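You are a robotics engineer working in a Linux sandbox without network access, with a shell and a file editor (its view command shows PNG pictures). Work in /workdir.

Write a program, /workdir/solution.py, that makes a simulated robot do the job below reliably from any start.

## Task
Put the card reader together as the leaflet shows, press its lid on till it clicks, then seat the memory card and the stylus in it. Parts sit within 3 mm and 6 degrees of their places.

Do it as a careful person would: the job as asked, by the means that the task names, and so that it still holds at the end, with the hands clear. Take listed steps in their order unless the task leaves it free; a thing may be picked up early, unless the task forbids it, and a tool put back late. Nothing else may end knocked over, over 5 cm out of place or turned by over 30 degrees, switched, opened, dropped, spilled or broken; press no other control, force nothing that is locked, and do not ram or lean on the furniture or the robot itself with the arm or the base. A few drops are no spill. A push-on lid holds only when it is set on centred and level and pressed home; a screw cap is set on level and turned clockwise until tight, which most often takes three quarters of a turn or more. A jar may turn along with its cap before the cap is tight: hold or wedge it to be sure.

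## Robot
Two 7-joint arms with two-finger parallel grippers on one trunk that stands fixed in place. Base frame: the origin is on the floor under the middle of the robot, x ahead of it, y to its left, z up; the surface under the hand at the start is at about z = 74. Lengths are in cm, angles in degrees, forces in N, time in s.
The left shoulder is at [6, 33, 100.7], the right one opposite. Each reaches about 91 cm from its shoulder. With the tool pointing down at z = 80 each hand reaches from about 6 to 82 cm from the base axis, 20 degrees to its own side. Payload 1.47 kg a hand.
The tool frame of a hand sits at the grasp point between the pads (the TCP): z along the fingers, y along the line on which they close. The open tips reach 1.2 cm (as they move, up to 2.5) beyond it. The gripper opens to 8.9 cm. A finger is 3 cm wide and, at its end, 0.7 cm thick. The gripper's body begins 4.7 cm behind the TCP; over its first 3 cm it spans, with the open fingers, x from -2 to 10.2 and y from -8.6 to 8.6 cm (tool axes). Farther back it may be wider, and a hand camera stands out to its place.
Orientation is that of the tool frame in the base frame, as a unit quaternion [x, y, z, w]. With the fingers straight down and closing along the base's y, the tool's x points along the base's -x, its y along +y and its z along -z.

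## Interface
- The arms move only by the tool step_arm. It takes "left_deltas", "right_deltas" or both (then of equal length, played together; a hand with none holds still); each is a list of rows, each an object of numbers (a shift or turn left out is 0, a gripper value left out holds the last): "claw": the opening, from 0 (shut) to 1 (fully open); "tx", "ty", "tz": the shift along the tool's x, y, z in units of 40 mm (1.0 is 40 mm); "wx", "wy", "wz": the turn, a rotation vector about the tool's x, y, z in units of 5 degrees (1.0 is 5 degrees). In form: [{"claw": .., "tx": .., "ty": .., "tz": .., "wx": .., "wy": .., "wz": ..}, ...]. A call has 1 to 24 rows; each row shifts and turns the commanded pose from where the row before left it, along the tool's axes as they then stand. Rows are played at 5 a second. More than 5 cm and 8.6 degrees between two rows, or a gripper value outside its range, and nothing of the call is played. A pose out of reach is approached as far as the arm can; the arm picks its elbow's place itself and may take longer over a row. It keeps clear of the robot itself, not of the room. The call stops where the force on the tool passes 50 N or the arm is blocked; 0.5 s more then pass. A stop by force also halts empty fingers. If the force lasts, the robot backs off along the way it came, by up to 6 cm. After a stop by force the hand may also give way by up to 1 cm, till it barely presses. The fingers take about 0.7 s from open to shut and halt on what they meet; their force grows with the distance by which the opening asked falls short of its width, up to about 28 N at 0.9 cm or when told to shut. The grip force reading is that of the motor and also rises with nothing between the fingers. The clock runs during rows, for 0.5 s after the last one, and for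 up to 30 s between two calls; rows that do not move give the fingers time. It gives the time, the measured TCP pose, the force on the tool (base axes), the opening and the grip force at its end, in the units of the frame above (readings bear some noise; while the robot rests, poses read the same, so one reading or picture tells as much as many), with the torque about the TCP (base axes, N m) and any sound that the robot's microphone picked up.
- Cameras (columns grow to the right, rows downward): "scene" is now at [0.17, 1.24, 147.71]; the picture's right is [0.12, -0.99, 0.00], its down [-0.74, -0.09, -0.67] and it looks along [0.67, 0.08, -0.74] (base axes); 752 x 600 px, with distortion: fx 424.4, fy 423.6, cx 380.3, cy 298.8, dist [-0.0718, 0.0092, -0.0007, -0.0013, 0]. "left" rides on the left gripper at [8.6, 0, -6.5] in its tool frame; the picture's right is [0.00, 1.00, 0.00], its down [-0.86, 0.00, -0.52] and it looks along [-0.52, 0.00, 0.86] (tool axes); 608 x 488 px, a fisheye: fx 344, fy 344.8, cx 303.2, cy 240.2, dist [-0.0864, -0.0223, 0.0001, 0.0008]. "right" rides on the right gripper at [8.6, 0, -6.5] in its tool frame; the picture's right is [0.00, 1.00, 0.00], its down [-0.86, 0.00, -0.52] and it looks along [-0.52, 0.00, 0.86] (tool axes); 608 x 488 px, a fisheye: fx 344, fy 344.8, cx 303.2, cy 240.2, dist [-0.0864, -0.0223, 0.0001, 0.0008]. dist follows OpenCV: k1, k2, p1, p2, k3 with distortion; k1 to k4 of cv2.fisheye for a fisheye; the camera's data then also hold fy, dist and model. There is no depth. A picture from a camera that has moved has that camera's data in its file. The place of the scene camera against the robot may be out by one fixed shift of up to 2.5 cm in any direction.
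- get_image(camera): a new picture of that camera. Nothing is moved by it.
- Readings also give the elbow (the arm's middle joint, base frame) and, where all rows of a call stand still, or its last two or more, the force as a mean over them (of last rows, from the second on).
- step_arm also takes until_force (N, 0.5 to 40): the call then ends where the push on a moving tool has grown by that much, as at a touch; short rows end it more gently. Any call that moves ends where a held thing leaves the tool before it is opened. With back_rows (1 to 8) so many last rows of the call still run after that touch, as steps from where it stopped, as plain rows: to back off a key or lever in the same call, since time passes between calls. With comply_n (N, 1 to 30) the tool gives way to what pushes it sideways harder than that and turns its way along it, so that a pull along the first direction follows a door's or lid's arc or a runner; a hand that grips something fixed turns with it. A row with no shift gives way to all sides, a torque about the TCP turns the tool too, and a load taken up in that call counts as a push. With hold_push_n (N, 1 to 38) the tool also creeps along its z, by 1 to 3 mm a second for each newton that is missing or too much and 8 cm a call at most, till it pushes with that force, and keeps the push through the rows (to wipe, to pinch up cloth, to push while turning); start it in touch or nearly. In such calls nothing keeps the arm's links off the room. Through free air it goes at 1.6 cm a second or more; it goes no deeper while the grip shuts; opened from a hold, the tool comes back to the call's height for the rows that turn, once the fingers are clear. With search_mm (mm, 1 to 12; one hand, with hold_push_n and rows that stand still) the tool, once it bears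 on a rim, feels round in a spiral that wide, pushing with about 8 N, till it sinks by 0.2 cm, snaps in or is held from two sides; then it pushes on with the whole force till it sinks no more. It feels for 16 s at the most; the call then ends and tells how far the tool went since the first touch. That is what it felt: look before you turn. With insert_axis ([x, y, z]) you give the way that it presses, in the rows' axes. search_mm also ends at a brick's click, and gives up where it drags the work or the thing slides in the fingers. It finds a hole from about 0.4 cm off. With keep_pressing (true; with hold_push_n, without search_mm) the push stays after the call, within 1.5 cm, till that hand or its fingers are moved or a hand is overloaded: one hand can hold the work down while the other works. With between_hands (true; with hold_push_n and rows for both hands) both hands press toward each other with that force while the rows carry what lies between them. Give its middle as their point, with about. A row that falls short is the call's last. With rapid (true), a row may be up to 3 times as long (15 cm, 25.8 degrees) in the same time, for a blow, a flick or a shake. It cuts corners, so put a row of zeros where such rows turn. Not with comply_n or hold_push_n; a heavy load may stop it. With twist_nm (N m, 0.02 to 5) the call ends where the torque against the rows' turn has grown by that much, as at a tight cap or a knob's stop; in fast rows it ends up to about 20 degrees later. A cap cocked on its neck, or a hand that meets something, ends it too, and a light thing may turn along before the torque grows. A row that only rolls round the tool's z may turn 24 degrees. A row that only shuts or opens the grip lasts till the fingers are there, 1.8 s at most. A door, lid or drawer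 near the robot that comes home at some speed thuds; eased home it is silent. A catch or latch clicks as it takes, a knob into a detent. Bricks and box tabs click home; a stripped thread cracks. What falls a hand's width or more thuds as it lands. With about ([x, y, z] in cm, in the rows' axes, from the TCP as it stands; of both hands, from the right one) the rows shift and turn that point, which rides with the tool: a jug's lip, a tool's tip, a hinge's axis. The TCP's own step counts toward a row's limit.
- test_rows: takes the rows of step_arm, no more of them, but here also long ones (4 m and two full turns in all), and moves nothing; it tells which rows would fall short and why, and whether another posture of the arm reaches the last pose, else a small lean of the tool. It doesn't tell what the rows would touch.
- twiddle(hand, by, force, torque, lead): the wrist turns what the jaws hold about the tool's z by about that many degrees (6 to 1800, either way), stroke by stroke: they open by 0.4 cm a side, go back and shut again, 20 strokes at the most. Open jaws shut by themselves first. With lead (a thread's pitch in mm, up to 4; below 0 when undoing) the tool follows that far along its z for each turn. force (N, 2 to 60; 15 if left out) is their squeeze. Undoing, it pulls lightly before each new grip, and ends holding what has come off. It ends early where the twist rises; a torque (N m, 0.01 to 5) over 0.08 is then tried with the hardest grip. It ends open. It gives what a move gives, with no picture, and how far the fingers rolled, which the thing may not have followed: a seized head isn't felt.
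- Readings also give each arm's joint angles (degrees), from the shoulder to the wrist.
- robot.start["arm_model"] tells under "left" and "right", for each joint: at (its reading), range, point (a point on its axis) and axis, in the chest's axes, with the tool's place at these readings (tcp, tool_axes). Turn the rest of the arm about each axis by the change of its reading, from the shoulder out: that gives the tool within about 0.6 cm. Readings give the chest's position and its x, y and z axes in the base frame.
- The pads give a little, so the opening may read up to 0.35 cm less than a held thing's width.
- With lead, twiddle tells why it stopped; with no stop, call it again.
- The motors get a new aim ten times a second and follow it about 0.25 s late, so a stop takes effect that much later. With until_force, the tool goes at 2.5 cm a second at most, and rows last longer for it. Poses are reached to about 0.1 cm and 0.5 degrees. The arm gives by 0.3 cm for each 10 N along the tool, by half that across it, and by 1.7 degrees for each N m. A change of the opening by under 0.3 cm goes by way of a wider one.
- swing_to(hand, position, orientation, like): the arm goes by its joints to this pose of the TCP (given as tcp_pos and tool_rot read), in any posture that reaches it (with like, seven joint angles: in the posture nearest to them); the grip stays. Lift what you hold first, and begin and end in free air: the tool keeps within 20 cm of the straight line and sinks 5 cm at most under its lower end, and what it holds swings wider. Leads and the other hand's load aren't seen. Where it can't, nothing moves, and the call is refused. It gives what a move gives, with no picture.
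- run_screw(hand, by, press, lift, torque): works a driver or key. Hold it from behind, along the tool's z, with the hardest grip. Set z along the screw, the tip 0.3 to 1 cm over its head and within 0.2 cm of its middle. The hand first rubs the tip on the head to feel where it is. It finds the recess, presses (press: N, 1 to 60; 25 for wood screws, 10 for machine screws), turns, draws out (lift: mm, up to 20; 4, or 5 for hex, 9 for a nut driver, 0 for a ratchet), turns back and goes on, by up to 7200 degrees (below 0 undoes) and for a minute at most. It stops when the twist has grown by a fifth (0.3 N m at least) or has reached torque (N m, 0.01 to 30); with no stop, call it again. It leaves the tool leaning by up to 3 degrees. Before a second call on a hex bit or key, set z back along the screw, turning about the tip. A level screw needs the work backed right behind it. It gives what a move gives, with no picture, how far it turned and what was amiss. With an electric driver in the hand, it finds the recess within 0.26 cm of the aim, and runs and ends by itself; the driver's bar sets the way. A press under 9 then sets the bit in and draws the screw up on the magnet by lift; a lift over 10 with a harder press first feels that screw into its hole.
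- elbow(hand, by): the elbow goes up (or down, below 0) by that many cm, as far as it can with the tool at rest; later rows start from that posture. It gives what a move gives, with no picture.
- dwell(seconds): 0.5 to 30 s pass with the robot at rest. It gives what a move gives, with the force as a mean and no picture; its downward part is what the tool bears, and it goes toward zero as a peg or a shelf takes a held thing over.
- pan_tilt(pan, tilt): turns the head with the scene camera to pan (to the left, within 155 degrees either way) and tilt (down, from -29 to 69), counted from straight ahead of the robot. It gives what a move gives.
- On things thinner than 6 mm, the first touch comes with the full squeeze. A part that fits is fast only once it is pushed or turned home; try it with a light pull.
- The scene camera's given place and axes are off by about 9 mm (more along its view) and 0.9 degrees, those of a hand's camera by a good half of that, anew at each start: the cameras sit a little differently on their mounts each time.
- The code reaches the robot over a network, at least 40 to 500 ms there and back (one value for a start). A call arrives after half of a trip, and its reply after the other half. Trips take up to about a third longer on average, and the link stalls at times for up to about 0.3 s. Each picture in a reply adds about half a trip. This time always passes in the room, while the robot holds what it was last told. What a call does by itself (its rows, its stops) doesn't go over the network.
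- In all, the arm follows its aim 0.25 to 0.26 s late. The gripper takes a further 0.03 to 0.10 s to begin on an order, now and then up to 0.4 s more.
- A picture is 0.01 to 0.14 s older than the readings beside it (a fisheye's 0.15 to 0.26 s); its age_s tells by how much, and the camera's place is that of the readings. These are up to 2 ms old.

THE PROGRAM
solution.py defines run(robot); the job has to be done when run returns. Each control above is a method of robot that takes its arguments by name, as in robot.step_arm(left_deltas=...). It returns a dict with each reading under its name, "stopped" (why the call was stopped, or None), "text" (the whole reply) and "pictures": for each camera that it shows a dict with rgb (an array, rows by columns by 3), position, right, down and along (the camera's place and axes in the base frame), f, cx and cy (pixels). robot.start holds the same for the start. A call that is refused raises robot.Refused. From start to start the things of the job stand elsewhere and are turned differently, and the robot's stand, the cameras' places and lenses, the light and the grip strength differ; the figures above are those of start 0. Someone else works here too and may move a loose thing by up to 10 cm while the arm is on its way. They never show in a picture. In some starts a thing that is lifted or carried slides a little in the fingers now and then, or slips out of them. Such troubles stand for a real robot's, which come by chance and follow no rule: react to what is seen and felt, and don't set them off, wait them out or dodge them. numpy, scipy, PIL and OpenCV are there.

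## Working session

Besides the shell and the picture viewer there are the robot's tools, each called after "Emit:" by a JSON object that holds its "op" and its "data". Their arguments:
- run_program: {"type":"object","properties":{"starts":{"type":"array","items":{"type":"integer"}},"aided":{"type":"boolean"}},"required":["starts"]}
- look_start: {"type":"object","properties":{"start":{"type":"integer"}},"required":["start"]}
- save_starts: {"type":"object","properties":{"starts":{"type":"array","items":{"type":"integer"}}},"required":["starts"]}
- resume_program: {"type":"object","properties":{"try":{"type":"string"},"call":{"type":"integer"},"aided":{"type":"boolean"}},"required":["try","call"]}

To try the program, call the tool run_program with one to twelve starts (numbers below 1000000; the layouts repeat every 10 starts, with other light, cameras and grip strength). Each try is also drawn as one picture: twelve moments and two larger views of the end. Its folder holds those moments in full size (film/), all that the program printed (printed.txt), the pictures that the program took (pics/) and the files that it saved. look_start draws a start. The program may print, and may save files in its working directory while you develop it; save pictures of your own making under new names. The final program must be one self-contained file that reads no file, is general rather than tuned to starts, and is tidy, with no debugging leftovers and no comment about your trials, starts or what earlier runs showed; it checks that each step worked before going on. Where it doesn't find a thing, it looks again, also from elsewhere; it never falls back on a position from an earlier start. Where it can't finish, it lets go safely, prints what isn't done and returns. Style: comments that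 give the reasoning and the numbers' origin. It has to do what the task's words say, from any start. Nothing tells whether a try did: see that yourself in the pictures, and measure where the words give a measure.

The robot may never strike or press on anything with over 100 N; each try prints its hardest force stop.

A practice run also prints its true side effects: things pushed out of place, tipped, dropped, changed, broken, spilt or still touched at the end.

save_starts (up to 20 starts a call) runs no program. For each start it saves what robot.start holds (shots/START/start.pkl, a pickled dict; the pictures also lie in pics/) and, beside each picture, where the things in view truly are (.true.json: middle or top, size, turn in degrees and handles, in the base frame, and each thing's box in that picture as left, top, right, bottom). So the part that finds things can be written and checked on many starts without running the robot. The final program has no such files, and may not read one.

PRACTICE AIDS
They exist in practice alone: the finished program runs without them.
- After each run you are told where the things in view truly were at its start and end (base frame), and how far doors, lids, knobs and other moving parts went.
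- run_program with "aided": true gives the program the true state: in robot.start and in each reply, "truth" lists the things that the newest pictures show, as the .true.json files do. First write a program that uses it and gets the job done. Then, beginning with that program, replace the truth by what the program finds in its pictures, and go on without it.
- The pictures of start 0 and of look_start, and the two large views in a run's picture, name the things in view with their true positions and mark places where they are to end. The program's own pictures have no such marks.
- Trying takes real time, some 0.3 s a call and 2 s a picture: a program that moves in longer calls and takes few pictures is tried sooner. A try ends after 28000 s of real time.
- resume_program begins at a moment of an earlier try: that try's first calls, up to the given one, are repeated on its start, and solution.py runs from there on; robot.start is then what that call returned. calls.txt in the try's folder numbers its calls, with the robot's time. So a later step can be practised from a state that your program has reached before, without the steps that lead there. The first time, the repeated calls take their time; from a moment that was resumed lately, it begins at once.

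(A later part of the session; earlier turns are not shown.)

```bash
cd /workdir && cat src/70_job.py
```

```text
# ---------------------------------------------------------------------------
# The job
# ---------------------------------------------------------------------------
WORK_SPOT = np.array([46.0, 0.0])  # here both hands reach the reader with any turn of the wrist
TOUCH = 3.0  # N; the force reading's noise stays under 2 N
SLIDES_HOME = {'card': 1.3}  # let go this far above its seat, it is guided the rest of the way
MOST_TRIES = 20  # moves and searches for one part; one to three do when nothing goes wrong


class Job(Cell):
    """Moves the parts, and checks each move."""

    def __init__(self, robot):
        super().__init__(robot)
        self.failed = []  # poses of the tool in which a grasp has gone wrong
        self.pressed = False  # whether the lid has been pressed since it was last picked up
        self.clicks_before = 0  # how many had been heard by then

    def clicks(self):
        return sum(arm.clicks for arm in self.arms)

    def clicked(self):
        return self.clicks() > self.clicks_before

    def close_views(self, arm, tool, opening):
        """Pictures from over a grasp and from two sides of it, for a part's height and marks."""
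        above = raised(shifted(tool, -2 * tool[:3, 2]), 2.5)
        relief, views = self.relief(), []
        for sides in ([(6, 0, 0), (-6, 0, 0)], [(0, 6, 0), (0, -6, 0)], [(0, 0, 0)]):
            spots = np.array([raised(above @ pose(by), up)
                              for up in (0, 2, 4, 7, 10) for by in sides])
            cost = strain(arm.shoulder, spots) + norm(spots[:, :3, 3] - above[:3, 3], 1)
            cost[relief.room(relief.wide, spots, arm.points(opening)) < 1] = np.inf
            if np.isfinite(cost.min()) or len(sides) == 1:
                arm.travel(spots[cost.argmin()], relief, opening)
                views.append(arm.look())
        return views

    def pick(self, name, move):
        """Looks closely at a part, then grips it as planned."""
        arm, planned = move.arm, move.start
        self.park(self.other(arm))
        self.failed.append(planned @ move.grasp)  # until it has worked
        views = self.close_views(arm, planned @ move.grasp, min(move.width + 4, FULL_OPENING))
        shape, others = SHAPES[name], scene_of(self.standing(name))
        start = best_pose(views, shape, [planned], grid(1.2, 1.2, 0.08), others, toll=0.05)[1]
        guess = measure_with_marks(name, start, views, self.things, (8, 4, 2, 1.5))
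        if guess.agreement < SURE:
            anew = find(name, views, self.standing(*self.lost))
            guess = anew if anew and anew.agreement > guess.agreement + 0.1 else guess
        if guess.agreement < SEEN:
            self.lost.add(name)
            raise Trouble(f'the {name} is not where it was')
        found = nearest_alike(name, guess.pose, planned)
        self.things[name] = found
        if shape.apart(found, planned) > 0.7:  # too much for the room that the plan left
            self.failed.pop()
            raise Trouble(f'the {name} lies differently from what was thought')

        grasp = found @ move.grasp
        target = grasp @ inverse(views[-1].tool) @ arm.tcp
        arm.travel(raised(target, 3), self.relief(), move.width + 2 * GAP)
        arm.settle(raised(target, 2.5))
        self.lost.add(name)  # from here on the fingers may have moved it
        self.seated = [part for part in self.seated if part != name]
        stopped = (arm.move(target, 0.3, until_force=TOUCH + 1)
                   or arm.settle(target, until_force=TOUCH + 1))
        if stopped and arm.tcp[2, 3] > target[2, 3] + 0.2:
            raise Trouble(f'the fingers met something on their way to the {name}')
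        if move.pinch and not stopped:
            arm.move(raised(target, -0.4), 0.05, until_force=TOUCH)
        arm.width = move.width
        arm.grip(0)
        if not arm.holds() or arm.opening > move.width + 0.3:
            arm.grip(arm.opening + 2 * GAP + move.width * (not arm.holds()))
            raise Trouble(f'the fingers missed the {name}')
        arm.load = (name, inverse(grasp) @ raised(found, target[2, 3] - arm.tcp[2, 3]))
        self.lost.discard(name)
        self.failed.pop()
        if name == 'lid':
            self.pressed, self.clicks_before = False, self.clicks()

    def lift(self, arm):
        """Slowly out of whatever the part stands in."""
        if arm.move(raised(arm.aim, 1.5), 0.4):
            raise Trouble(f'the {arm.load[0]} did not come up')

    def release(self, arm):
        name, in_hand = arm.load
        self.things[name] = arm.tcp @ in_hand
        arm.load = None
        arm.grip(arm.width + 2 * GAP)
        clear = raised(arm.aim, 2.4)  # the deepest grasp
        arm.play(line(arm.aim, clear, 0.4))
        arm.play([raised(clear, 1.5)] * 4, min(arm.width + 4, FULL_OPENING))

    def watch(self, holder, tool, *points):
        """Sets the idle hand's camera to look aslant at points, clear of the holder's way to tool.

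        The holder's own camera can't tell how a part slides or pivots between the pads;
        this one can, if it looks partly along the line on which they close.
        """
        arm, relief = self.other(holder), self.relief()
        own, middle = arm.points(FULL_OPENING), np.mean(points, 0)
        body = holder.points(min(holder.width + 4, FULL_OPENING))
        ends = (holder.aim, tool, raised(holder.aim, 3), raised(tool, 4))
        busy = np.vstack([apply(p, body) for p in ends + (between(*ends[2:], 0.5),)])
        tree = KDTree(busy)
        screens = [KDTree(busy[norm(busy - point, 1) > 6]) for point in points]
        options = []
        for bearing, distance in itertools.product(range(30, 166, 15), (24, 28, 33)):
            rot = rz(bearing * arm.sign + 180) @ ry(-32) @ DOWN
            eye, _, along = (pose(rot=rot) @ arm.camera_on_tool)[:3, [3, 1, 2]].T
            place = pose(middle - distance * along - eye, rot)
            place = raised(place, max(1.5 - relief.room(relief.wide, place[None], own)[0], 0))
            hidden = [screen.query(np.linspace(point, place[:3, 3] + eye, 18)[3:])[0].min() < 2
                      for point, screen in zip(points, screens)]
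            cost = (strain(arm.shoulder, place) + (distance - 24) / 5 + abs(bearing - 100) / 100
                    + 6 * max(0.65 - abs(along @ tool[:3, 1]), 0) + 3 * np.mean(hidden)
                    - (norm(place[:3, 3] - arm.aim[:3, 3]) < 1.5))
            # The points lie up to 3 cm apart, so 4 cm between them leave about 3 cm of air.
            if tree.query(apply(place, own))[0].min() > 4 and np.isfinite(cost):
                options.append((cost, place))
        if not options:
            raise Trouble('the other hand has no place to look on from')
        place = min(options, key=lambda option: option[0])[1]
        if norm(place[:3, 3] - arm.aim[:3, 3]) > 1.5:
            if norm(arm.aim[:3, 3] - middle) < 28:  # not straight past the holder
                self.park(arm)
            arm.travel(place, relief, FULL_OPENING)

    def both_views(self, arm):
        own, side = arm.look(), self.other(arm).look()
        side.hand += own.hand
        # The two arms' ideas of the room differ by a few millimetres; a fit may take that out.
        side.mount = Mount(side.mount.error, 0.15, 0.2)
        return [own, side]

    def held_guess(self, arm, views, others, trust=1.0):
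        """Where the held part is.

        Between flat pads it can slide, pivot about their axis, or sit askew. Mostly it does
        none of these, and little of it is in sight. So each of them in turn is believed only
        where it accounts for more edges: the more trust in the grip, the more it takes.
        """
        name, in_hand = arm.load
        shape, tool = SHAPES[name], views[0].tool
        pivot = tool @ pose([0, 0, tip_depth(arm.width) - 0.6])
        pivoted = [ry(a) for a in (0, -5, 5, -10, 10, -17, 17, -25, 25)]
        askew = [rx(a) @ ry(b) for a in (0, -3, 3, -6, 6, -9, 9) for b in (0, -4, 4)]
        best, merit = None, -np.inf
        for turns, reach, slack, handicap in ((pivoted[:1], 0.16, [0.7, 0.7, 1], 1.0),
                                              (pivoted[:1], 0.96, [0.7, 0.7, 1], 1.1),
                                              (pivoted, 0.96, [0.7, 4, 1], 1.2),
                                              (askew, 0.4, [4, 4, 4], 1.3)):
            start = best.pose if turns is askew else tool @ in_hand
            poses = [pivot @ pose(rot=turn) @ inverse(pivot) @ start for turn in turns]
            slides = grid(reach, reach, 0.08) @ (tool[:3, :3] @ rx(90)).T
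            p = best_pose(views, shape, poses, slides, others, 1.5, toll=0.06)[1]
            guess = Guess(shape, p, [0.2, 0.1, 0.2] + slack, tool[:3, :3])
            fit([guess], views, (3, 1.5), others)
            # A point that is missed counts against a pose half as much as a found one for it.
            score = guess.in_sight * (1.5 * guess.agreement / handicap ** trust - 0.5)
            if score > merit:
                best, merit = guess, score
        return best

    def reader_guesses(self, name, views, others):
        """Guesses for the parts of the reader by which a part's seat is found, the surest first."""
        names = [self.landmark()] + [SEATS[name][0]] * (SEATS[name][0] != self.landmark())
        shape, was = SHAPES[names[0]], self.things[names[0]]
        others = others + scene_of(self.standing(names[0], name))
        turns, slack = [yawed(was, a) for a in (0, -3, 3)], [0.2, 0.2, 0.1, 0.3, 0.3, 3]
        found, agreement = was, -1.0
        # Its height may seem 2 mm off, which from close by can throw the fit.
        for heights in ([0], [-0.2, -0.1, 0.1, 0.2]):
            if agreement < SURE:
                shifts = grid(0.7, 0.7, 0.07, heights)
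                start = best_pose(views, shape, turns, shifts, others, 1.5, toll=0.1)[1]
                trial = Guess(shape, start, slack)
                fit([trial], views, (4, 2, 1.5), others)
                if trial.agreement > agreement + 0.04:
                    found, agreement = start, trial.agreement
        self.move_reader(names[0], found)
        rise = found[2, 3] - was[2, 3]
        return {n: Guess(SHAPES[n], raised(self.things[n], rise), slack) for n in names}

    def adopt_reader(self, guesses):
        first = next(iter(guesses))
        if guesses[first].agreement < 0.3:
            self.lost.add(self.landmark())
            raise Trouble('the reader is not where it was')
        self.move_reader(first, guesses[first].pose)
        for name, guess in guesses.items():
            if guess.agreement > 0.3:
                self.things[name] = guess.pose

    def sight(self, arm, trust):
        """Measures the held part and the reader, with both hands' cameras at once."""
        name = arm.load[0]
        views = self.both_views(arm)
        held = self.held_guess(arm, views, scene_of(self.standing()), trust)
        hosts = self.reader_guesses(name, views, [(held.shape, held.pose)])
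        fit([held, *hosts.values()], views, (4, 2, 1.5), scene_of(self.standing(*hosts)),
            [views[1].mount])
        self.adopt_reader(hosts)
        if held.agreement < 0.25:
            raise Trouble(f'the {name} is not to be made out in the hand')
        arm.load = (name, inverse(views[0].tool) @ held.pose)
        if name == 'lid':  # once it has snapped on, nothing under it can be put right
            self.check_reader(views, [(held.shape, held.pose)])
            if self.still_to_do()[0] != name:
                raise Trouble(f'the {self.still_to_do()[0]} has left its seat')
        # From the camera's idea of the tool's pose to the arm's own, which the moves go by.
        return arm.tcp @ inverse(views[0].tool)

    def target(self, arm):
        """The tool's pose that puts the held part in its seat."""
        name, in_hand = arm.load
        held, seat = arm.tcp @ in_hand, self.seat(name)
        if name == 'stylus' and abs(heading(seat[:3, :3].T @ held[:3, 0])) > 20:
            seat = pose(seat[:3, 3], rz(heading(held[:3, 0])))  # it is turned once it is in
        return nearest_alike(name, seat, held) @ inverse(in_hand)

    def can_seat(self, arm):
        """Whether the arm reaches, and the fingers have room, with the part held as it now is."""
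        tool, relief = raised(self.target(arm), SLIDES_HOME.get(arm.load[0], 0)), self.relief()
        room = relief.room(relief.bare, tool[None], np.vstack(hand_points(arm.width, arm.width)))[0]
        stretch, _, twist, _ = posture(arm.shoulder, tool)
        return stretch < 64.4 and abs(twist) < 165 and room > -0.15

    def beside(self, arm, home):
        """A pose like home, but low over the table next to the reader.

        There the part shows against the plain table, and neither it nor the fingers hide
        the reader from the hand's camera.
        """
        name, in_hand = arm.load
        relief, reader = self.relief(), self.things['shell']
        part = apply(home @ in_hand, SHAPES[name].points[::7])
        shifts = grid(13, 13, 1.0, TABLE + np.array([1.5, 3, 5]) - part[:, 2].min())
        outside = np.abs(apply(inverse(reader), part + shifts[:, None])[..., :2]) - [4.8, 2.8]
        gap = norm(np.maximum(outside, 0), -1).min(1)
        places = np.array([shifted(home, shift) for shift in shifts])
        eyes = (places @ arm.camera_on_tool)[:, :3, 3]
        cost = strain(arm.shoulder, places) + 0.15 * norm(shifts, 1) + 0.5 * shifts[:, 2]
        for point in (reader[:3, 3], self.seat(name)[:3, 3]):
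            cost += (angle_between(point - eyes, home[:3, :3] @ FREE_SIGHT) / 28) ** 2
        cost += np.where(gap > 0.5, np.maximum(3 - gap, 0), 10)
        order = np.argsort(cost)[:500]
        clear = order[relief.room(relief.wide, places[order], arm.points()) > 1.0]
        return places[clear[0]] if len(clear) else raised(home, 4)

    def insert(self, arm, goal):
        """Carries the held part to its seat and lowers it in. Looks again if it doesn't go in."""
        name = arm.load[0]
        entry = SEATS[name][2]
        home = raised(goal, self.seat(name)[2, 3] - goal[2, 3]) @ inverse(arm.load[1])
        self.park(self.other(arm))
        stand_by = self.beside(arm, home)
        arm.travel(stand_by, self.relief())
        self.watch(arm, home, centre_of(name, stand_by @ arm.load[1]), goal[:3, 3] + entry * UP)
        # After a miss, it has likely slid in the fingers.
        for doubt, trust in ((0.08, 1.0), (0.15, 0.3)):
            home = self.sight(arm, trust) @ self.target(arm)
            if not self.can_seat(arm):
                raise Trouble(f'the {name} has slid too far in the fingers')
            arm.travel(raised(home, entry + 0.7), self.relief())
            if self.feel_in(arm, home, entry, doubt):
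                break
            self.lift(arm)
            arm.travel(stand_by, self.relief())
        else:
            self.unload(arm)  # it may be held otherwise than it seemed
            self.lost.add(self.landmark())  # or a close look may show what is in the way
< truncated lines 278-313 >
... inverse(in_hand) for a in angles])

    def inspect(self, name, arm):
        """Looks whether a part that was let go of is in its seat, and the rest still are."""
        views = self.both_views(arm)
        if name == 'lid':
            return self.inspect_lid(views)
        hosts = self.reader_guesses(name, views, [(SHAPES[name], self.things[name])])
        others = scene_of(self.standing(name))
        poses = [self.things[name], nearest_alike(name, self.seat(name), self.things[name])]
        shifts = grid(0.3, 0.3, 0.1, np.arange(-0.3, 1.0, 0.1))
        start = best_pose(views, SHAPES[name], poses, shifts, others, 1.5, toll=0.05)[1]
        part = Guess(SHAPES[name], start, [0.3, 0.3, 0.3, 6, 6, 8])
        fit([part, *hosts.values()], views, (6, 4, 2, 1.5), scene_of(self.standing(name, *hosts)),
            [views[1].mount])
        self.things[name] = right_way_round(name, part.pose, views, others)
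        if part.agreement < SEEN:
            self.lost.add(name)
        self.adopt_reader(hosts)
        self.check_reader(views)
        return name not in self.lost and self.in_seat(name)

    def check_reader(self, views, in_hand=()):
        for view in views:
            view.hand = view.hand + list(in_hand)
        for name in list(self.seated):
            self.check(name, views)

    def inspect_lid(self, views):
        seat, others = self.seat('lid'), scene_of(self.standing('lid', *self.seated))
        start = best_pose(views, SHAPES['lid'], [seat], grid(0.8, 0.8, 0.08), others, 1.5, 0.05)[1]
        lid = Guess(SHAPES['lid'], start, [0.3, 0.3, 0.3, 4, 4, 4])
        fit([lid], views, (6, 4, 2, 1.5), others, [views[1].mount])
        self.things['lid'] = lid.pose
        if lid.agreement < SEEN:
            self.lost.add('lid')
        return 'lid' not in self.lost and self.lid_is_on()

    def lid_is_on(self):
        """Level and at its height, the lid lies round the rim, and tells where the reader is."""
        lid, (_, high, tilt, _) = self.things['lid'], self.misfit('lid')
        if abs(high) > 0.3 or tilt > 3:
            return False
        self.things['lid'] = self.seat('lid')
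        self.move_reader('lid', lid)
        self.things['lid'] = lid
        return True

    def press_lid(self, arm):
        """Presses on the lid with a finger tip over each long wall, till it clicks."""
        opening = 3.6  # the light pipe passes between the tips
        top = self.things['lid'] @ pose([0, 0, 2.4 + tip_depth(opening)])
        tools = np.array([pose(top[:3, 3], attitude(heading(top[:3, 0]) + a)) for a in (0, 180)])
        tool = tools[(strain(arm.shoulder, tools) + norm(tools - arm.aim, (1, 2))).argmin()]
        self.watch(arm, tool, self.things['lid'][:3, 3] + UP)
        arm.travel(raised(tool, 1.0), self.relief(), opening)
        arm.move(raised(tool, -1.0), 0.1, until_force=TOUCH)
        for force in (22, 36):  # the catches take between 10 and 20 N
            arm.play([arm.aim] * 12, hold_push_n=force)
            if self.clicked():
                break
        # The fingers spread under the load, and a call ends where they spring back.
        for _ in range(3):
            if not arm.move(raised(tool, 4), 0.4):
                break
        arm.play([arm.aim] * 3, FULL_OPENING)
        self.things['lid'], self.pressed = self.seat('lid'), True

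    def set_down(self, arm, goal):
        """Puts the held part on the table, and sees how it has come to rest."""
        name = arm.load[0]
        self.park(self.other(arm))
        arm.travel(raised(goal @ inverse(arm.load[1]), 1.5), self.relief())
        views, others = [arm.look()], scene_of(self.standing())
        held = self.held_guess(arm, views, others)
        fit([held], views, (4, 2, 1.5), others)
        if held.agreement > SEEN:
            arm.load = (name, inverse(views[0].tool) @ held.pose)
        tool = nearest_alike(name, goal, arm.tcp @ arm.load[1]) @ inverse(arm.load[1])
        over, under = raised(tool, 1), raised(tool, -1)
        arm.play(line(arm.aim, over, 0.4, 3) + line(over, under, 0.15), until_force=TOUCH)
        self.release(arm)
        guess = measure(name, self.things[name], [arm.look()], self.things, (8, 4, 2, 1.5))
        self.things[name] = guess.pose
        if guess.agreement < SEEN:
            self.lost.add(name)

    def unload(self, arm):
        """Puts what a hand holds on a free spot, in the way of resting that is easiest to reach."""
        name, in_hand = arm.load
        spot = self.spare_spot(name)
        goals = np.vstack([rest @ np.array(SYMMETRIES[name]) for rest in rests_at(name, spot)])
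        costs = hand_costs([arm], goals @ inverse(in_hand), arm.width, self.relief())[0]
        as_held = resting(name, (arm.tcp @ in_hand)[:3, :3], spot)
        self.set_down(arm, goals[costs.argmin()] if np.isfinite(costs.min()) else as_held)

    def goals(self, name):
        """Where a part is to go, with an added cost for poses that need one more move."""
        if name == 'shell':
            return [(pose(self.work_spot(), rz(yaw)), 0) for yaw in (0, 180)]
        if SEATS[name][0] not in self.seated:  # its seat is still to come: about there
            return [(pose([*WORK_SPOT, TABLE + 0.5]), 0)]
        if name == 'stylus' and not self.only_turned(name):
            return [(yawed(self.seat(name), yaw), 3 * bool(yaw)) for yaw in range(0, 360, 30)]
        short = [(raised(self.seat(name), SLIDES_HOME[name]), 2)] if name in SLIDES_HOME else []
        return [(self.seat(name), 0)] + short

    def only_turned(self, name):
        return name == 'stylus' and (np.abs(self.misfit(name)[:3]) < [0.3, 0.3, 9]).all()

    def work_spot(self):
        """Where the shell is, or is to go: with 12 cm round it for the hands."""
        if self.seated:
            return self.things['shell'][:3, 3]
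        return SPOTS[self.spot_costs(WORK_SPOT, 12, 'shell').argmin()]

    def spare_spot(self, name):
        """A free spot for a part to wait on, beside the place of the work."""
        work = self.work_spot()
        side = 1 if centre_of(name, self.things[name])[1] > work[1] else -1
        costs = self.spot_costs(work[:2] + [2, 17 * side], 9, name)
        costs += 4 * np.maximum(15 - norm(SPOTS - work, 1), 0)
        # What is dropped may skitter 15 cm, and the table begins 23 to 28 cm ahead of the robot.
        costs += 1.5 * np.maximum(46 - SPOTS[:, 0], 0)
        return SPOTS[costs.argmin()]

    def plan(self, name, direct=True, without=()):
        return plan(name, self.things[name], self.goals(name), self.spare_spot(name), self.arms,
                    self.relief(name, *without), self.failed, direct)

    def neighbours(self, name, within):
        """The parts that lie this near to a part, seen from above; the nearest first."""
        def points(part):
            return apply(self.things[part], SHAPES[part].points[::4])[:, :2]

        outline = cv2.convexHull(points(name).astype(np.float32))
        gaps = {part: min(-cv2.pointPolygonTest(outline, tuple(q), True) for q in points(part))
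                for part in SEATS if part in self.things and part != name}
        return sorted((part for part in gaps if gaps[part] < within), key=gaps.get)

    def removable(self, name):
        """Loose, or seated with nothing in it or over it."""
        hosts = [SEATS[part][0] for part in self.seated[1:]]
        return name not in self.seated or name not in hosts + ['lid'] and not self.covered(name)

    def put_aside(self, name, move):
        self.pick(name, move)
        self.lift(move.arm)
        self.set_down(move.arm, move.goal)

    def make_room(self, name, direct):
        """Takes away the part that keeps the fingers from a part or from its seat."""
        near = dict.fromkeys(self.neighbours(name, 6) + self.neighbours('shell', 4) * direct)
        near = sorted((part for part in near if part != name and self.removable(part)),
                      key=lambda part: part in self.seated)
        # One that alone makes the difference, or else the first of several that do.
        for parts in [[part] for part in near] + [near] * (len(near) > 1):
            if self.plan(name, direct, parts):
                for part in parts:
                    move = self.plan(part, direct=False)
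                    if move:
                        return self.put_aside(part, move)
        return self.drag(name)

    def drag(self, name):
        """Draws a part that the fingers can't get round into the open, with their tips on it."""
        self.lost.add(name)  # whatever comes of it, it needs a close look
        p, relief, points = self.things[name], self.relief(name), SHAPES[name].points
        top = apply(p, points)
        top = top[top[:, 2] > top[:, 2].max() - 0.15].mean(0)
        tools = []
        for yaw, lean in itertools.product(range(0, 360, 30), grid(30, 30, 15)):
            tips = hand_points(0, 0)[0] @ attitude(yaw, lean).T
            lowest = tips[tips[:, 2] < tips[:, 2].min() + 0.01].mean(0)
            tools.append(pose(top - lowest, attitude(yaw, lean)))
        options = []
        for bearing in range(0, 360, 30):
            way = np.array([pose(cm * rz(bearing)[0]) for cm in range(7)])
            if relief.room(relief.bare, way[1:] @ p, points).min() > -0.2:
                costs = sum(hand_costs(self.arms, step @ tools, 0, relief) for step in way[::2])
                k, t = np.unravel_index(costs.argmin(), costs.shape)
                end = apply(way[-1], [top])
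                gain = min(self.room_round(end, name)[0], 7) - 0.3 * norm(end[0, :2] - WORK_SPOT)
                if name in ROUND:  # drawn across its axis, it would roll off
                    gain -= 8 * abs(np.cross(p[:3, 2], rz(bearing)[0])[2])
                options.append((costs.min() / 4 - gain, self.arms[k], tools[t], way[-1]))
        cost, arm, tool, shift = min(options, key=lambda option: option[0], default=[np.inf] * 4)
        if not np.isfinite(cost):
            raise Trouble(f'there is no way to get hold of the {name}')
        self.park(self.other(arm))
        arm.travel(raised(tool, 1.5), self.relief(), 0)
        arm.move(raised(tool, -0.5), 0.1, until_force=TOUCH)
        arm.move(shift @ arm.aim, 0.3, hold_push_n=4)
        arm.move(raised(arm.aim, 4), 0.4)
        self.things[name] = shift @ p

    def finish(self, name, arm):
        """With a part let go of at its seat: presses it home if it is the lid, and checks it."""
        if name == 'lid':
            self.press_lid(arm)
        if not self.inspect(name, arm):
            return
        # Short of its catches the lid stands 1 to 2 mm high.
        if name != 'lid' or self.clicked() or self.misfit(name)[1] < 0.05:
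            self.seated.append(name)

    def deliver(self, arm, goal):
        """Takes a held part to its seat."""
        name = arm.load[0]
        if self.only_turned(name):
            self.turn_in_seat(arm)
            self.watch(arm, arm.aim, centre_of(name, self.things[name]))
        else:
            self.insert(arm, goal)
        self.release(arm)
        self.finish(name, arm)

    def carry_out(self, name, move):
        if name == 'shell' or not move.final:
            self.put_aside(name, move)
            if move.final and name not in self.lost:
                self.seated.append(name)
            return
        turning = self.only_turned(name)
        self.pick(name, move)
        if not turning:
            self.lift(move.arm)
        self.deliver(move.arm, move.goal)

    def advance(self, name):
        """Makes the next move toward getting a part into its place."""
        if not self.surveyed:
            return self.survey()
        # Any lost part may be in the way; one that has been sought in vain waits till its turn.
        for part in [self.landmark(), name] + [n for n in STEPS if not self.vain_searches[n]]:
            if part in self.lost:
                return self.search(part)
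        for arm in self.arms:
            if arm.load and arm.load[0] == name != 'shell' and self.can_seat(arm):
                return self.deliver(arm, self.target(arm) @ arm.load[1])
            if arm.load:
                return self.unload(arm)
        # A part that slipped out over its seat may have dropped right into it.
        if name == 'lid' and (self.clicked() or not self.pressed) and self.lid_is_on():
            arm = min(self.arms, key=lambda arm: -arm.sign * self.things[name][1, 3])
            self.park(self.other(arm))
            return self.finish(name, arm)
        if name not in ('shell', 'lid') and self.in_seat(name):
            return self.seated.append(name)
        # What has fallen into the shell has to come out first.
        strays = [n for n in self.neighbours('shell', 0.1) if n not in self.seated + [name]]
        name = (strays + [name])[0]
        move = self.plan(name, direct=not strays)
        return self.carry_out(name, move) if move else self.make_room(name, not strays)

    def recover(self):
        """After trouble: notes what the hands still hold, and lifts them out of the work."""
        for arm in self.arms:
            arm.play([arm.aim] * 2)
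            if arm.load and not arm.holds():
                name, in_hand = arm.load
                self.things[name] = resting(name, RESTS[name][0], (arm.tcp @ in_hand)[:2, 3])
                self.lost.add(name)
                arm.load = None
            arm.move(raised(arm.aim, np.clip(TABLE + 12 - arm.aim[2, 3], 0, 4)), 0.4)
            if arm.load:
                self.things[arm.load[0]] = arm.tcp @ arm.load[1]

    def still_to_do(self):
        return [name for name in STEPS if name not in self.seated]

    def work(self):
        """Takes the steps in their order; gives up where one of them keeps going wrong."""
        tries = collections.Counter()
        while self.still_to_do():
            name = self.still_to_do()[0]
            tries[name] += 1
            if tries[name] > MOST_TRIES or max(self.vain_searches.values(), default=0) > 1:
                return
            try:
                self.advance(name)
            except (Trouble, self.robot.Refused) as trouble:
                print(f'Setback with the {name}: {trouble}.')
                self.recover()

    def withdraw(self):
        """Puts down what is still held, and takes both hands clear."""
        for arm in self.arms:
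            if arm.load:
                self.unload(arm)
        for arm in self.arms:
            self.park(arm)


def run(robot):
    job = Job(robot)
    for stage in (job.work, job.withdraw):
        try:
            stage()
        except Exception as error:  # whatever it was, the hands are still to let go and draw back
            print(f'Broken off: {error!r}')
            job.recover()
    missing = job.still_to_do()
    print('Not in place: ' + ', '.join(missing) if missing else 'The card reader is put together.')
```

```bash
cd /workdir && cat src/50_grasps.py src/20_parts.py; cat dev/t6.py dev/logs.py dev/tools.py
```

```text
# ---------------------------------------------------------------------------
# Grasps, and plans that lead from where a part lies to where it belongs
# ---------------------------------------------------------------------------
# Pairs of faces to hold a part by: their middle, the axis across them, the width between
# them, their half sizes, and by how many degrees the fingers may come off the part's top.
ACROSS = {'x': rz(90), 'y': np.eye(3), 'z': rx(90)}
FACES = {
    'shell': [((0, 0, 0.8), 'y', 5.0, (2.0, 0.4), 45)],
    'board': [((-0.2, 1.2, 0.95), 'y', 0.78, (1.5, 0.63), 45),
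              ((-0.2, 1.2, 0.95), 'x', 3.0, (0.39, 0.63), 45)],
    'battery': [((0, 0, 0.9), 'y', 2.8, (1.2, 0.9), 180), ((0, 0, 0.9), 'x', 2.4, (1.4, 0.9), 180),
                ((0, 0, 0.9), 'z', 1.8, (1.2, 1.4), 180)],
    'sleeve': [((0, 0, 1.4), 'y', 1.1, (0, 1.4), 180), ((0, 0, 1.4), 'z', 2.8, (0.35, 0.5), 0)],
    'button': [((0, 0, 1.05), 'y', 1.28, (0, 1.05), 180), ((0, 0, 1.1), 'z', 2.2, (0.35, 0.45), 0)],
    'pipe': [((0, 0, 1.2), 'y', 0.98, (0, 1.1), 180), ((0, 0, 1.2), 'z', 2.4, (0.3, 0.35), 0)],
    'lid': [((0, 0, 1.6), 'y', 5.6, (2.0, 0.8), 45)],
    'card': [((0, 0, 1.6), 'y', 0.21, (1.2, 1.6), 180), ((0, 0, 1.6), 'x', 2.4, (0.1, 1.6), 105)],
    'stylus': [((0, 0, 6.18), 'y', 2.05, (1.12, 0.72), 120),
               ((0, 0, 6.18), 'x', 2.75, (0.75, 0.72), 120),
               ((0, 0, 4.42), 'y', 1.37, (0.6, 0.6), 105),
               ((0, 0, 4.42), 'x', 1.37, (0.6, 0.6), 105),
               ((0, 0, 3.45), 'z', 6.9, (0.2, 0.2), 180)],
}
DEPTHS = np.r_[0.28, 0.36, np.arange(0.5, 2.4, 0.18)]  # of the finger tips past a face's near edge
GAP = 0.35  # between each pad and the part before the fingers close
PINCH = 6.0  # the cost of a pinch, which is for when no other grasp will do


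class Grasps:
    """The ways to hold a part: the tool's pose in the part's frame, the width and a cost."""

    def __init__(self, name):
        shape = SHAPES[name]
        found = []
        for middle, axis, width, (a, b), slant in FACES[name]:
            frame = pose(middle, ACROSS[axis])
            face = np.unique(grid(1, 0, 0.1, np.linspace(-1, 1, 21)) * [a, 0, b], axis=0)
            flips = (0,) if name in ROUND and axis == 'y' else (0, 180)
            beside = apply(inverse(frame), np.vstack([shape.points, shape.corners]))
            beside = beside[np.abs(beside[:, 1]) > width / 2 + 0.04]
            tip = tip_depth(width)
            for angle in range(-slant, min(slant + 1, 180), 15):
                rot = ry(angle) @ DOWN
                flat, rest = face @ rot, beside @ rot
                for aside, depth in itertools.product(np.arange(-5, 6) * 0.4, DEPTHS):
                    at = np.array([aside, 0, flat[:, 2].min() + depth - tip])
                    cost = self.cost(flat - at, rest - at, width)
                    cost += 0.1 * abs(aside)
                    if name in ROUND and axis == 'y':
                        # The other hand's camera must see some of it under the fingers.
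                        cost += 1.2 * max(1.3 - (flat[:, 2].max() - at[2] - tip), 0)
                    if np.isfinite(cost):
                        tool = frame @ pose(rot @ at, rot)
                        found += [(yawed(tool, flip), width, cost) for flip in flips]
        if name == 'card':
            found += [(tool, 2.4, PINCH) for tool in self.pinches()]
        self.poses, self.widths, self.costs = (np.array(column) for column in zip(*found))

    @staticmethod
    def pinches():
        """Ways to take a card that lies flat: by its edges, with a corner of each finger tip."""
        for side, flip, (angle, at) in itertools.product(
                (1, -1), (0, 180), ((70, 1.6), (110, 1.6), (45, 2.8), (35, 2.8), (25, 2.8))):
            rot = ACROSS['x'] @ ry(side * angle) @ DOWN @ rz(flip)
            corner = [-1.52 * np.sign(np.round(side * rot[1, 0], 3)), 0, tip_depth(2.4)]
            # Planned 1.3 mm over what the card lies on; the rest of the way is felt.
            yield pose([0, 0.025 * side, at] - rot @ corner, rot)

    @staticmethod
    def cost(face, rest, width):
        """A grasp is the better, the deeper and longer the face lies between the pads."""
        tip, h = tip_depth(width), width / 2 + GAP
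        x, y, z = np.abs(rest[:, 0]), np.abs(rest[:, 1]), rest[:, 2]
        if ((x < 1.62) & (y < h + 0.84) & (z < tip + 0.2)
                | (x < 0.85) & (y < h + 1.52) & (z < tip - 0.86) | (x < 2) & (z < tip - 3.6)).any():
            return np.inf
        inside = np.minimum(PAD - np.abs(face[:, 0]), tip - face[:, 2])
        if inside.max() < 0.2:
            return np.inf
        span = norm(np.ptp(face[inside > 0.05], axis=0))
        return 0.8 / min(inside.max(), 1.2) + 1.0 / np.clip(span, 0.1, 2.0)


grasps_of = functools.lru_cache(None)(Grasps)


def hand_costs(arms, tools, width, relief, watched=False):
    """For each arm and tool pose, a cost of holding something this wide there.

    watched: the other hand is to look on from its own side.
    """
    tilt = np.degrees(np.arccos(np.clip(-tools[:, 2, 2], -1, 1)))
    roll = np.degrees(np.arcsin(np.clip(np.abs(tools[:, 2, 1]), 0, 1)))
    # The finger tips' lowest corner is a quick first test against the table.
    lowest = tools[:, 2, 3] + tip_depth(width) * tools[:, 2, 2] - 1.52 * np.abs(tools[:, 2, 0])
    costs = np.full((len(arms), len(tools)), np.inf)
    some = np.flatnonzero((tilt < 68) & (roll < 30) & (lowest > TABLE + 0.08))
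    tools = tools[some]
    cost = np.array([strain(arm.shoulder, tools) for arm in arms])
    cost += (tilt[some] / 40) ** 2 + (roll[some] / 20) ** 2
    tips, links, body = hand_points(width, width + 2 * GAP)
    if watched:
        # It looks best along the line on which these fingers close.
        cost += 0.7 * tools[:, 0, 1] ** 2
        sideways = body[::3] @ tools[:, 1, :3].T
        for row, arm in zip(cost, arms):
            row[(arm.sign * sideways).min(0, initial=0) < -8] = np.inf
    for heights, points, need, price in ((relief.ample, body, 0.8, np.inf),
                                         (relief.tight, tips, 0.08, np.inf),
                                         (relief.ample, links, 0.3, np.inf),
                                         (relief.wide, body, 0.8, 4.0),
                                         (relief.ample, tips, 0.25, 0.6)):
        left = np.flatnonzero(np.isfinite(cost).any(0))
        cost[:, left[relief.room(heights, tools[left], points) < need]] += price
    costs[:, some] = cost
    return costs


def grasp_costs(name, p, arms, relief, watched=False, failed=()):
    """For each arm and grasp: the least cost of holding a part that lies at p, and the tool's pose.

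    failed: tool poses in which a grasp has gone wrong; those like them cost more.
    """
    grasps, turns = grasps_of(name), p @ np.array(SYMMETRIES[name])
    if name in REVERSIBLE and abs(p[2, 2]) < 0.7:
        turns = np.vstack([turns, end_over_end(name, turns)])
    tools = (turns[:, None] @ grasps.poses).reshape(-1, 4, 4)
    widths = np.tile(grasps.widths, len(turns))
    costs = np.zeros((len(arms), len(tools)))
    for width in np.unique(widths):
        costs[:, widths == width] = hand_costs(arms, tools[widths == width], width, relief, watched)
    for tool in failed:
        costs += 3 * np.exp(-norm((tools - tool)[:, :3] * [1, 1, 1, 0.5], (1, 2)) ** 2)
    costs = costs.reshape(len(arms), len(turns), -1)
    tools = tools.reshape(len(turns), -1, 4, 4)
    return costs.min(1), tools[costs.argmin(1), np.arange(tools.shape[1])]


class Move:
    """One pick and set-down: the arm, the grasp and its width, the part's first and last pose."""

    def __init__(self, name, arms, here, there, more=0.0, final=False):
        grasps = grasps_of(name)
        total = here[0] + there[0] + grasps.costs
        k, g = np.unravel_index(total.argmin(), total.shape)
        self.cost = total[k, g] + 2.0 + more  # each move is one more chance to drop the part
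        self.arm, self.width, self.final = arms[k], grasps.widths[g], final
        self.grasp, self.pinch = grasps.poses[g], grasps.costs[g] == PINCH
        self.start, self.goal = (end[1][k, g] @ inverse(self.grasp) for end in (here, there))


def rests_at(name, spot):
    """The ways in which a part can be put down at a spot on the table."""
    return [resting(name, rz(yaw) @ rest, spot) for rest in RESTS[name] for yaw in range(0, 360, 30)
            if yaw == 0 or name not in ROUND or abs(rest[2, 2]) < 0.5]


def plan(name, p, goals, spot, arms, relief, failed, direct=True):
    """The first move of the cheapest way from p to one of the (pose, added cost) goals, or None.

    Where no one grasp serves at both ends, or no direct way is wanted, the way leads
    through one or two rests on the table at the free spot.
    """
    here = grasp_costs(name, p, arms, relief, failed=failed)
    if not np.isfinite(here[0]).any():
        return None
    ends = [(grasp_costs(name, goal, arms, relief, name != 'shell'), more) for goal, more in goals]

    def cheapest(moves):
        return min(moves, key=lambda move: move.cost)

    def finish(start):
        return cheapest(Move(name, arms, start, end, more, True) for end, more in ends)

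    moves = [finish(here)] if direct else []
    if not moves or moves[0].cost > 8:
        rests = [grasp_costs(name, rest, arms, relief) for rest in rests_at(name, spot)]
        to_go = [finish(rest).cost for rest in rests]
        to_go = [min([cost] + [Move(name, arms, rest, other, more).cost
                               for other, more in zip(rests, to_go) if more < cost - 2])
                 for rest, cost in zip(rests, to_go)]
        # A part that is only in the way may go to a rest with no known way on.
        moves += [Move(name, arms, here, rest, more if direct else min(more, 30))
                  for rest, more in zip(rests, to_go)]
    return cheapest(moves) if np.isfinite(cheapest(moves).cost) else None


# ---------------------------------------------------------------------------
# The parts, measured in close-up pictures. Each has its origin in the middle of
# its foot; x runs along the reader toward the battery, y away from the buttons.
# Colours are those of a top face, as shares of the table's red, green and blue.
# ---------------------------------------------------------------------------
GREY, BLACK, WHITE = (0.66, 0.66, 0.66), (0.27, 0.27, 0.27), (1.45, 1.42, 1.4)
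GREEN, BLUE, RED, MINT = (0.42, 0.78, 0.48), (0.43, 0.7, 1.2), (1.35, 0.4, 0.38), (0.58, 1.25, 0.85)
BRASS, YELLOW, ORANGE = (1.15, 0.96, 0.52), (1.45, 1.2, 0.4), (1.05, 0.58, 0.38)
METAL = (np.nan,) * 3

BUTTON_AT, PIPE_AT, SLEEVE_AT, CARD_AT = (-2.7, -0.8), (-0.6, -0.9), (2.9, 1.5), (-1.6, 1.2)


def shell_shape():
    inner = oblong(8.58, 4.58)
    solids = [prism(oblong(9.6, 5.6, 0.1), 0, 0.3, GREY),
              prism(oblong(9.0, 5.0, 0.08), 0.3, 1.2, GREY, [prism(inner, 0.3, 1.2)]),
              prism(rect(1.5, 4.29, -2.29, 2.29), 0.3, 0.88, GREY,
                    [prism(oblong(2.48, 2.87, 0, 2.9, -0.8), 0.3, 0.88),
                     prism(disc(1.18, *SLEEVE_AT), 0.3, 0.88)])]
    solids += [prism(disc(0.7, x, y, 16), 0.3, 0.7, GREY) for x in (-3.7, 0.9) for y in (-1.7, 1.7)]
    solids += [turned([(0.7, 0.34), (1.22, 0.34), (1.3, 0.2)], GREY, x, y, sides=12)
               for x, y in ((-3.7, -1.7), (0.9, 1.7))]
    return Shape(solids)


def board_shape():
    holes = [prism(disc(0.42, 2.3 * s, 1.7 * s, 12), 0, 0.16) for s in (-1, 1)]
    chips = [(2.17, 0.05, 0.7, 0.9), (-2.28, 0.45, 0.5, 0.5), (-0.8, 0.3, 0.8, 0.4)]
    return Shape([prism(oblong(5.5, 4.3, 0.08), 0, 0.16, GREEN, holes),
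                  prism(oblong(3.0, 0.78, 0, -0.2, 1.2), 0.16, 1.58, METAL),
                  prism(oblong(2.48, 0.27, 0, -0.2, 1.2), 1.58, 1.585, BLACK),
                  prism(disc(1.4, 0.8, -0.9), 0.16, 0.8, BLACK,
                        [prism(disc(1.06, 0.8, -0.9), 0.16, 0.8)]),
                  prism(oblong(1.0, 1.0, 0, -1.3, -0.8), 0.16, 0.55, BLACK),
                  prism(disc(0.38, -1.3, -0.8, 12), 0.55, 1.11, (1.2, 1.2, 1.15))]
                 + [prism(oblong(a, b, 0, x, y), 0.16, 0.2, BLACK) for x, y, a, b in chips])


def lid_shape():
    # The holes are drawn as dark plugs under their bevels, which is how they look.
    holes = ((1.4, BUTTON_AT), (1.1, PIPE_AT), (1.2, SLEEVE_AT))
    bevels = [turned([(2.31, d), (2.4, d + 0.18)], None, *at) for d, at in holes]
    return Shape([prism(oblong(9.6, 5.6, 0.12), 0, 2.4, WHITE, bevels),
                  prism(oblong(2.6, 0.35, 0, *CARD_AT), 2.4, 2.405, BLACK)]
                 + [prism(disc(d, *at), 2.31, 2.315, BLACK) for d, at in holes])


def stylus_shape():
    cones = [turned([(1.37, 0.7), (1.96, 0.05)], BLACK, place=pose([0, 0, 5.79], ry(a)), sides=12)
             for a in (90, -90)]
    return Shape([prism(disc(0.46, sides=16), 0, 3.82, METAL),
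                  prism(oblong(1.37, 1.37, 0.08), 3.82, 5.01, BLACK),
                  prism(oblong(1.75, 1.94, 0.18), 5.01, 5.46, BLACK),
                  prism(oblong(2.75, 2.01, 0.25), 5.46, 6.9, BLACK)] + cones)


def leaflet_shape():
    # A sheet that leans back by 30 degrees; its origin is the middle of its lower edge.
    lean = pose([0, 0, 0.3], rx(-30))
    return Shape([prism(rect(-21, 21, 0, 0.3), 0, 30.2, (1.75, 1.68, 1.56), place=lean)], 0.5)


def holder_shape(plate, blocks):
    """An orange holder: a plate screwed to the table, with (length, x, height) blocks on it."""
    length, width = plate
    return Shape([prism(oblong(length, width), 0, 0.2, ORANGE)]
                 + [prism(oblong(a, width, 0, x), 0.2, z, ORANGE) for a, x, z in blocks], 0.25)


SHAPES = {
    'shell': shell_shape(),
    'board': board_shape(),
    'battery': Shape([Solid([(z, oblong(2.4 - b, 2.8 - b, 0.11 - b / 4)) for z, b in
                             ((0, 0.14), (0.07, 0), (1.73, 0), (1.8, 0.14))], BLUE)]),
    'sleeve': Shape([prism(disc(1.1), 0, 2.8, BRASS, [prism(disc(0.62, sides=12), 0, 2.8)])], 0.08),
    'button': Shape([turned([(0, 1.28), (2.05, 1.28), (2.2, 1.0)], RED)], 0.08),
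    'pipe': Shape([turned([(0, 0.8), (0.1, 0.98), (2.3, 0.98), (2.4, 0.8)], MINT)], 0.08),
    'lid': lid_shape(),
    'card': Shape([prism(oblong(2.4, 0.21), 0, 3.2, YELLOW),
                   prism(rect(-1.02, 1.02, -0.11, -0.1), 1.95, 3.05, WHITE)], 0.1),  # its label
    'stylus': stylus_shape(),
    'leaflet': leaflet_shape(),
    'rack': holder_shape((13.3, 2.55), [(10.9, 0, 0.95)]),
    'card holder': holder_shape((6.35, 1.95), [(3.55, 0, 1.23)]),
    'stand': holder_shape((8.3, 2.8), [(5.5, 0, 5.0)]),
    'cradle': holder_shape((6.2, 3.0), [(0.5, -1.35, 1.3), (0.5, 1.35, 1.3)]),
}

# In the leaflet's order: the part that takes each one up, its place there, and how far
# above that place it first meets something.
SEATS = {
    'board': ('shell', (-1.4, 0, 0.7), 0.6),
    'battery': ('shell', (2.9, -0.8, 0.3), 0.58),
    'sleeve': ('shell', (*SLEEVE_AT, 0.3), 0.58),
    'button': ('board', (-1.3, -0.8, 0.55), 0.56),
    'pipe': ('board', (0.8, -0.9, 0.16), 0.64),
    'lid': ('shell', (0, 0, 0.6), 0.65),
    'card': ('lid', (*CARD_AT, 0.4), 2.0),
    'stylus': ('lid', (*SLEEVE_AT, -0.3), 2.8),
}
STEPS = ('shell',) + tuple(SEATS)
from logs import *
V,C=load('031_start2010')
ns=sorted(V)[-3:]
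ims=[]
for n in ns:
    v=V[n];T=V[ns[-1]].things
    ims+=[overlay(v,[],[41,4.5,76.5],6.5,520),overlay(v,[(SHAPES[k],T[k]) for k in('card','lid')],[41,4.5,76.5],6.5,520)]
sheet(ims[::2]+ims[1::2],3,'/tmp/a.png');print(T['card'],T['lid'])
from tools import *
def load(run):
    L=pickle.load(open(f'/workdir/runs/{run}/log.pkl','rb'));V={};C={};last=None
    class Lazy(dict):
        def __getitem__(s,n):
            e=dict.__getitem__(s,n)
            if isinstance(e,View): return e
            d=e[1];g=d['given']
            v=View(dict(rgb=cv2.imdecode(d['rgb'],1),right=g[:3,0],down=g[:3,1],along=g[:3,2],position=g[:3,3],f=d['focal'][0],fy=d['focal'][1],cx=d['middle'][0],cy=d['middle'][1],dist=d['dist'],model='fisheye'),Mount(d['error']))
            v.tool=d['tool'];v.side=d['side'];v.n=d['n'];v.things=e[2];v.load=e[3];v.hand=[]
            if len(e)>4: v.seated,v.lost=e[4],e[5]
            for y,p in d['hand']:
                o=round(2*(y-1.42),2);v.hand+=[(finger_shape(o),p),(knuckle_shape(o),p)]
            v.truth={NAMES.get(t['name'],t['name']):t for t in C[n][4].get('truth') or []}
            s[n]=v;return v
    V=Lazy()
    for e in L:
        if e[0]=='view': dict.__setitem__(V,e[1]['n'],e)
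        elif e[0]=='call': C[e[1]]=e
    return V,C
def raw(v): return np.ascontiguousarray(v.rgb[::-1,::-1,::-1])
def tcp_of(c,side): r=c[4];return pose(r[side+'_tcp_pos'],Rotation.from_quat(r[side+'_tool_rot']).as_matrix())
def dstr(a, b):
    d = inverse(a) @ b
    return 'mm%s deg%s' % (np.round(10 * d[:3, 3], 1), np.round(turn_vector(d[:3, :3]), 1))
def label(im,t): cv2.putText(im,str(t),(4,16),0,.55,(0,0,255),2);return im
import sys,glob,pickle,json,time
sys.path.insert(0,'/workdir/dev')
for f in sorted(glob.glob('/workdir/src/*.py')): exec(compile(open(f).read(),f,'exec'))
from vis import pic,sheet,gam
np.set_printoptions(precision=3,suppress=True,linewidth=160)
def overlay(view,items,t,half,n=520,g=.8,others=(),asp=.75,color=True):
    """zoom on t with the outlines of (shape,pose) items"""
    c=view.project(np.array(t,float)); d=norm(np.array(t)-view.camera[:3,3]); hp=half/d*view.focal[0]
    s=n/2/hp; M=np.array([[-s,0,n/2+s*c[0]],[0,-s,n*asp/2+s*c[1]]])
    if not view.fisheye: M=np.array([[s,0,n/2-s*c[0]],[0,s,n*asp/2-s*c[1]]])
    im=gam(cv2.warpAffine(np.ascontiguousarray(view.rgb[...,::-1]),M,(n,int(n*asp)),flags=cv2.INTER_CUBIC),g).copy()
    for k,(sh,p) in enumerate(items):
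        o=Outline(view,sh,p,others=list(others)+[x for j,x in enumerate(items) if j!=k],most=5000)
        off,w=o.match(p,2)
        for uv,a,b in zip(view.project(apply(p,o.points)),off,w):
            q=M@np.r_[uv,1]
            cv2.circle(im,(int(q[0]*16),int(q[1]*16)),14,(0,255,255) if (b>.3 and abs(a)<.7) else (255,0,255),-1,cv2.LINE_AA,4)
    return im
def ortho(view,p,z,w,h,s=80,g=.8,c=(0,0),grid=1.):
    u,v=np.meshgrid((np.arange(int(w*s))+.5)/s-w/2+c[0],c[1]+h/2-(np.arange(int(h*s))+.5)/s)
    m=view.project(apply(p,np.stack([u,v,0*u+z],-1))).astype(np.float32)
    im=gam(cv2.remap(view.rgb,m[...,0],m[...,1],cv2.INTER_CUBIC)[...,::-1],g).copy()
    for x in np.arange(-20,20,grid):
        for y in np.arange(-20,20,grid):
            cv2.drawMarker(im,(int((x-c[0]+w/2)*s),int((h/2-y+c[1])*s)),(0,255,255) if abs(x)+abs(y)>1e-6 else (0,0,255),cv2.MARKER_CROSS,5)
    return im
def merr(m): return np.r_[m.error[:3,3],turn_vector(m.error[:3,:3])]
def pstr(p): return '%s yaw %.2f tilt %.2f'%(p[:3,3],heading(p[:3,0]),angle_between(p[:3,2],UP))
def refine(build,P,free,items,reach=2,iters=4,prior=.1):
    """items: list of (views,pose). Fits the dims in dict P (keys free), poses fixed."""
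    P=dict(P);P0=dict(P)
    def edges(sh): return np.concatenate([q.edges for s in sh.solids for q in [s]+s.cuts])
    for it in range(iters):
        sh=build(**P);E0=edges(sh)
        dE=[(edges(build(**{**P,k:P[k]+1e-3}))-E0)/1e-3 for k in free]
        H=np.eye(len(free))/prior**2;b=np.array([P0[k]-P[k] for k in free])/prior**2
        for views,p in items:
            for v in views:
                o=Outline(v,sh,p,most=5000);off,w=o.match(p,reach);w=w/(1+(off/(.35*reach))**2)
                e=sh.edge[o.index];s=sh.share[o.index][:,None];uv=v.project(apply(p,o.points))
                J=np.stack([((v.project(apply(p,o.points+1e-3*(d[e,0]*(1-s)+d[e,1]*s)))-uv)*o.across).sum(1)/1e-3 for d in dE],1)
                H+=J.T@(J*w[:,None]);b+=J.T@(w*off)
        for k,x in zip(free,np.linalg.solve(H,b)): P[k]=float(P[k]+x)
    return P
def show(P): print(', '.join('%s=%.3f'%kv for kv in P.items()))
def pair(v): return v
FLAT=[3,3,.001,.01,.01,20]; FREE=[3,3,3,20,20,20]
def nominal(s,c):
    d=pickle.load(open(f'/workdir/shots/{s}/start.pkl','rb'))
    v=View(d['pictures'][c],Mount()); T=pose(d[c+'_tcp_pos'],Rotation.from_quat(d[c+'_tool_rot']).as_matrix())
    return pose((inverse(T)@v.given)[:3,3],ry(-31.05)@rz(90))
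def _box(x0,x1,y0,y1,z0,z1): return prism(rect(x0,x1,min(y0,y1),max(y0,y1)),z0,z1,(.1,.1,.1))
def fing0(w):
    t=2.46-5.5+np.sqrt(5.5**2-(w/2-.9)**2);h=w/2;out=[]
    for s in(-1,1):
        out+=[_box(-1.52,1.52,s*(h+.16),s*(h+.74),t-3.55,t),prism(oblong(3.72,2.96,.2),0,.14,(.1,.1,.1),place=pose([0,s*(h+(.02 if s>0 else .16)),t-1.82],np.array([[0,1,0],[0,0,1],[1,0,0.]]))),_box(-.75,.75,s*(h+.74),s*(h+1.42),t-3.5,t-.96)]
    return Shape(out)
def calib0(pics,ws,N):
    m=Mount();V=[View(p,m) for p in pics]
    # dark silhouette search for a first shift
    G=[Guess(fing0(w),v.given@inverse(N),[.001]*3+[.001]*3) for v,w in zip(V,ws)]
    for reach in (40,30,20,12,8,4,2,2):
        m0=m.error.copy()
        for v,g in zip(V,G): fit([g],[v],(reach,),mounts=[m])
    print('calib',merr(m),[round(g.agreement,2) for g in G]);return m
NAMES={'reader shell':'shell','circuit board':'board','battery pack':'battery','brass sleeve':'sleeve','red button':'button','light pipe':'pipe','memory card':'card','reader stylus tool':'stylus','reader lid':'lid','leaflet':'leaflet'}
def truth_of(L):
    T={}
    for r in L.values():
        for t in r.get('truth') or []: T[NAMES.get(t['name'],t['name'])]=t
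    return T
def survey_views(s,run='005'):
    M=pickle.load(open('/workdir/dev/mounts005.pkl','rb'))
    L=pickle.load(open(f'/workdir/runs/{run}_start{s}/log.pkl','rb'));V=[]
    for c in('left','right'):
        m=Mount();m.error=M[s,c];N=inverse(nominal(s,c))
        for i in range(4):
            v=View(pic(L[c+str(i)]),m);T=v.given@N;v.hand=[(finger_shape(8.88),T),(knuckle_shape(8.88),T)];V.append(v)
    return V,View(pic(L['scene']),Mount()),truth_of(L)
```

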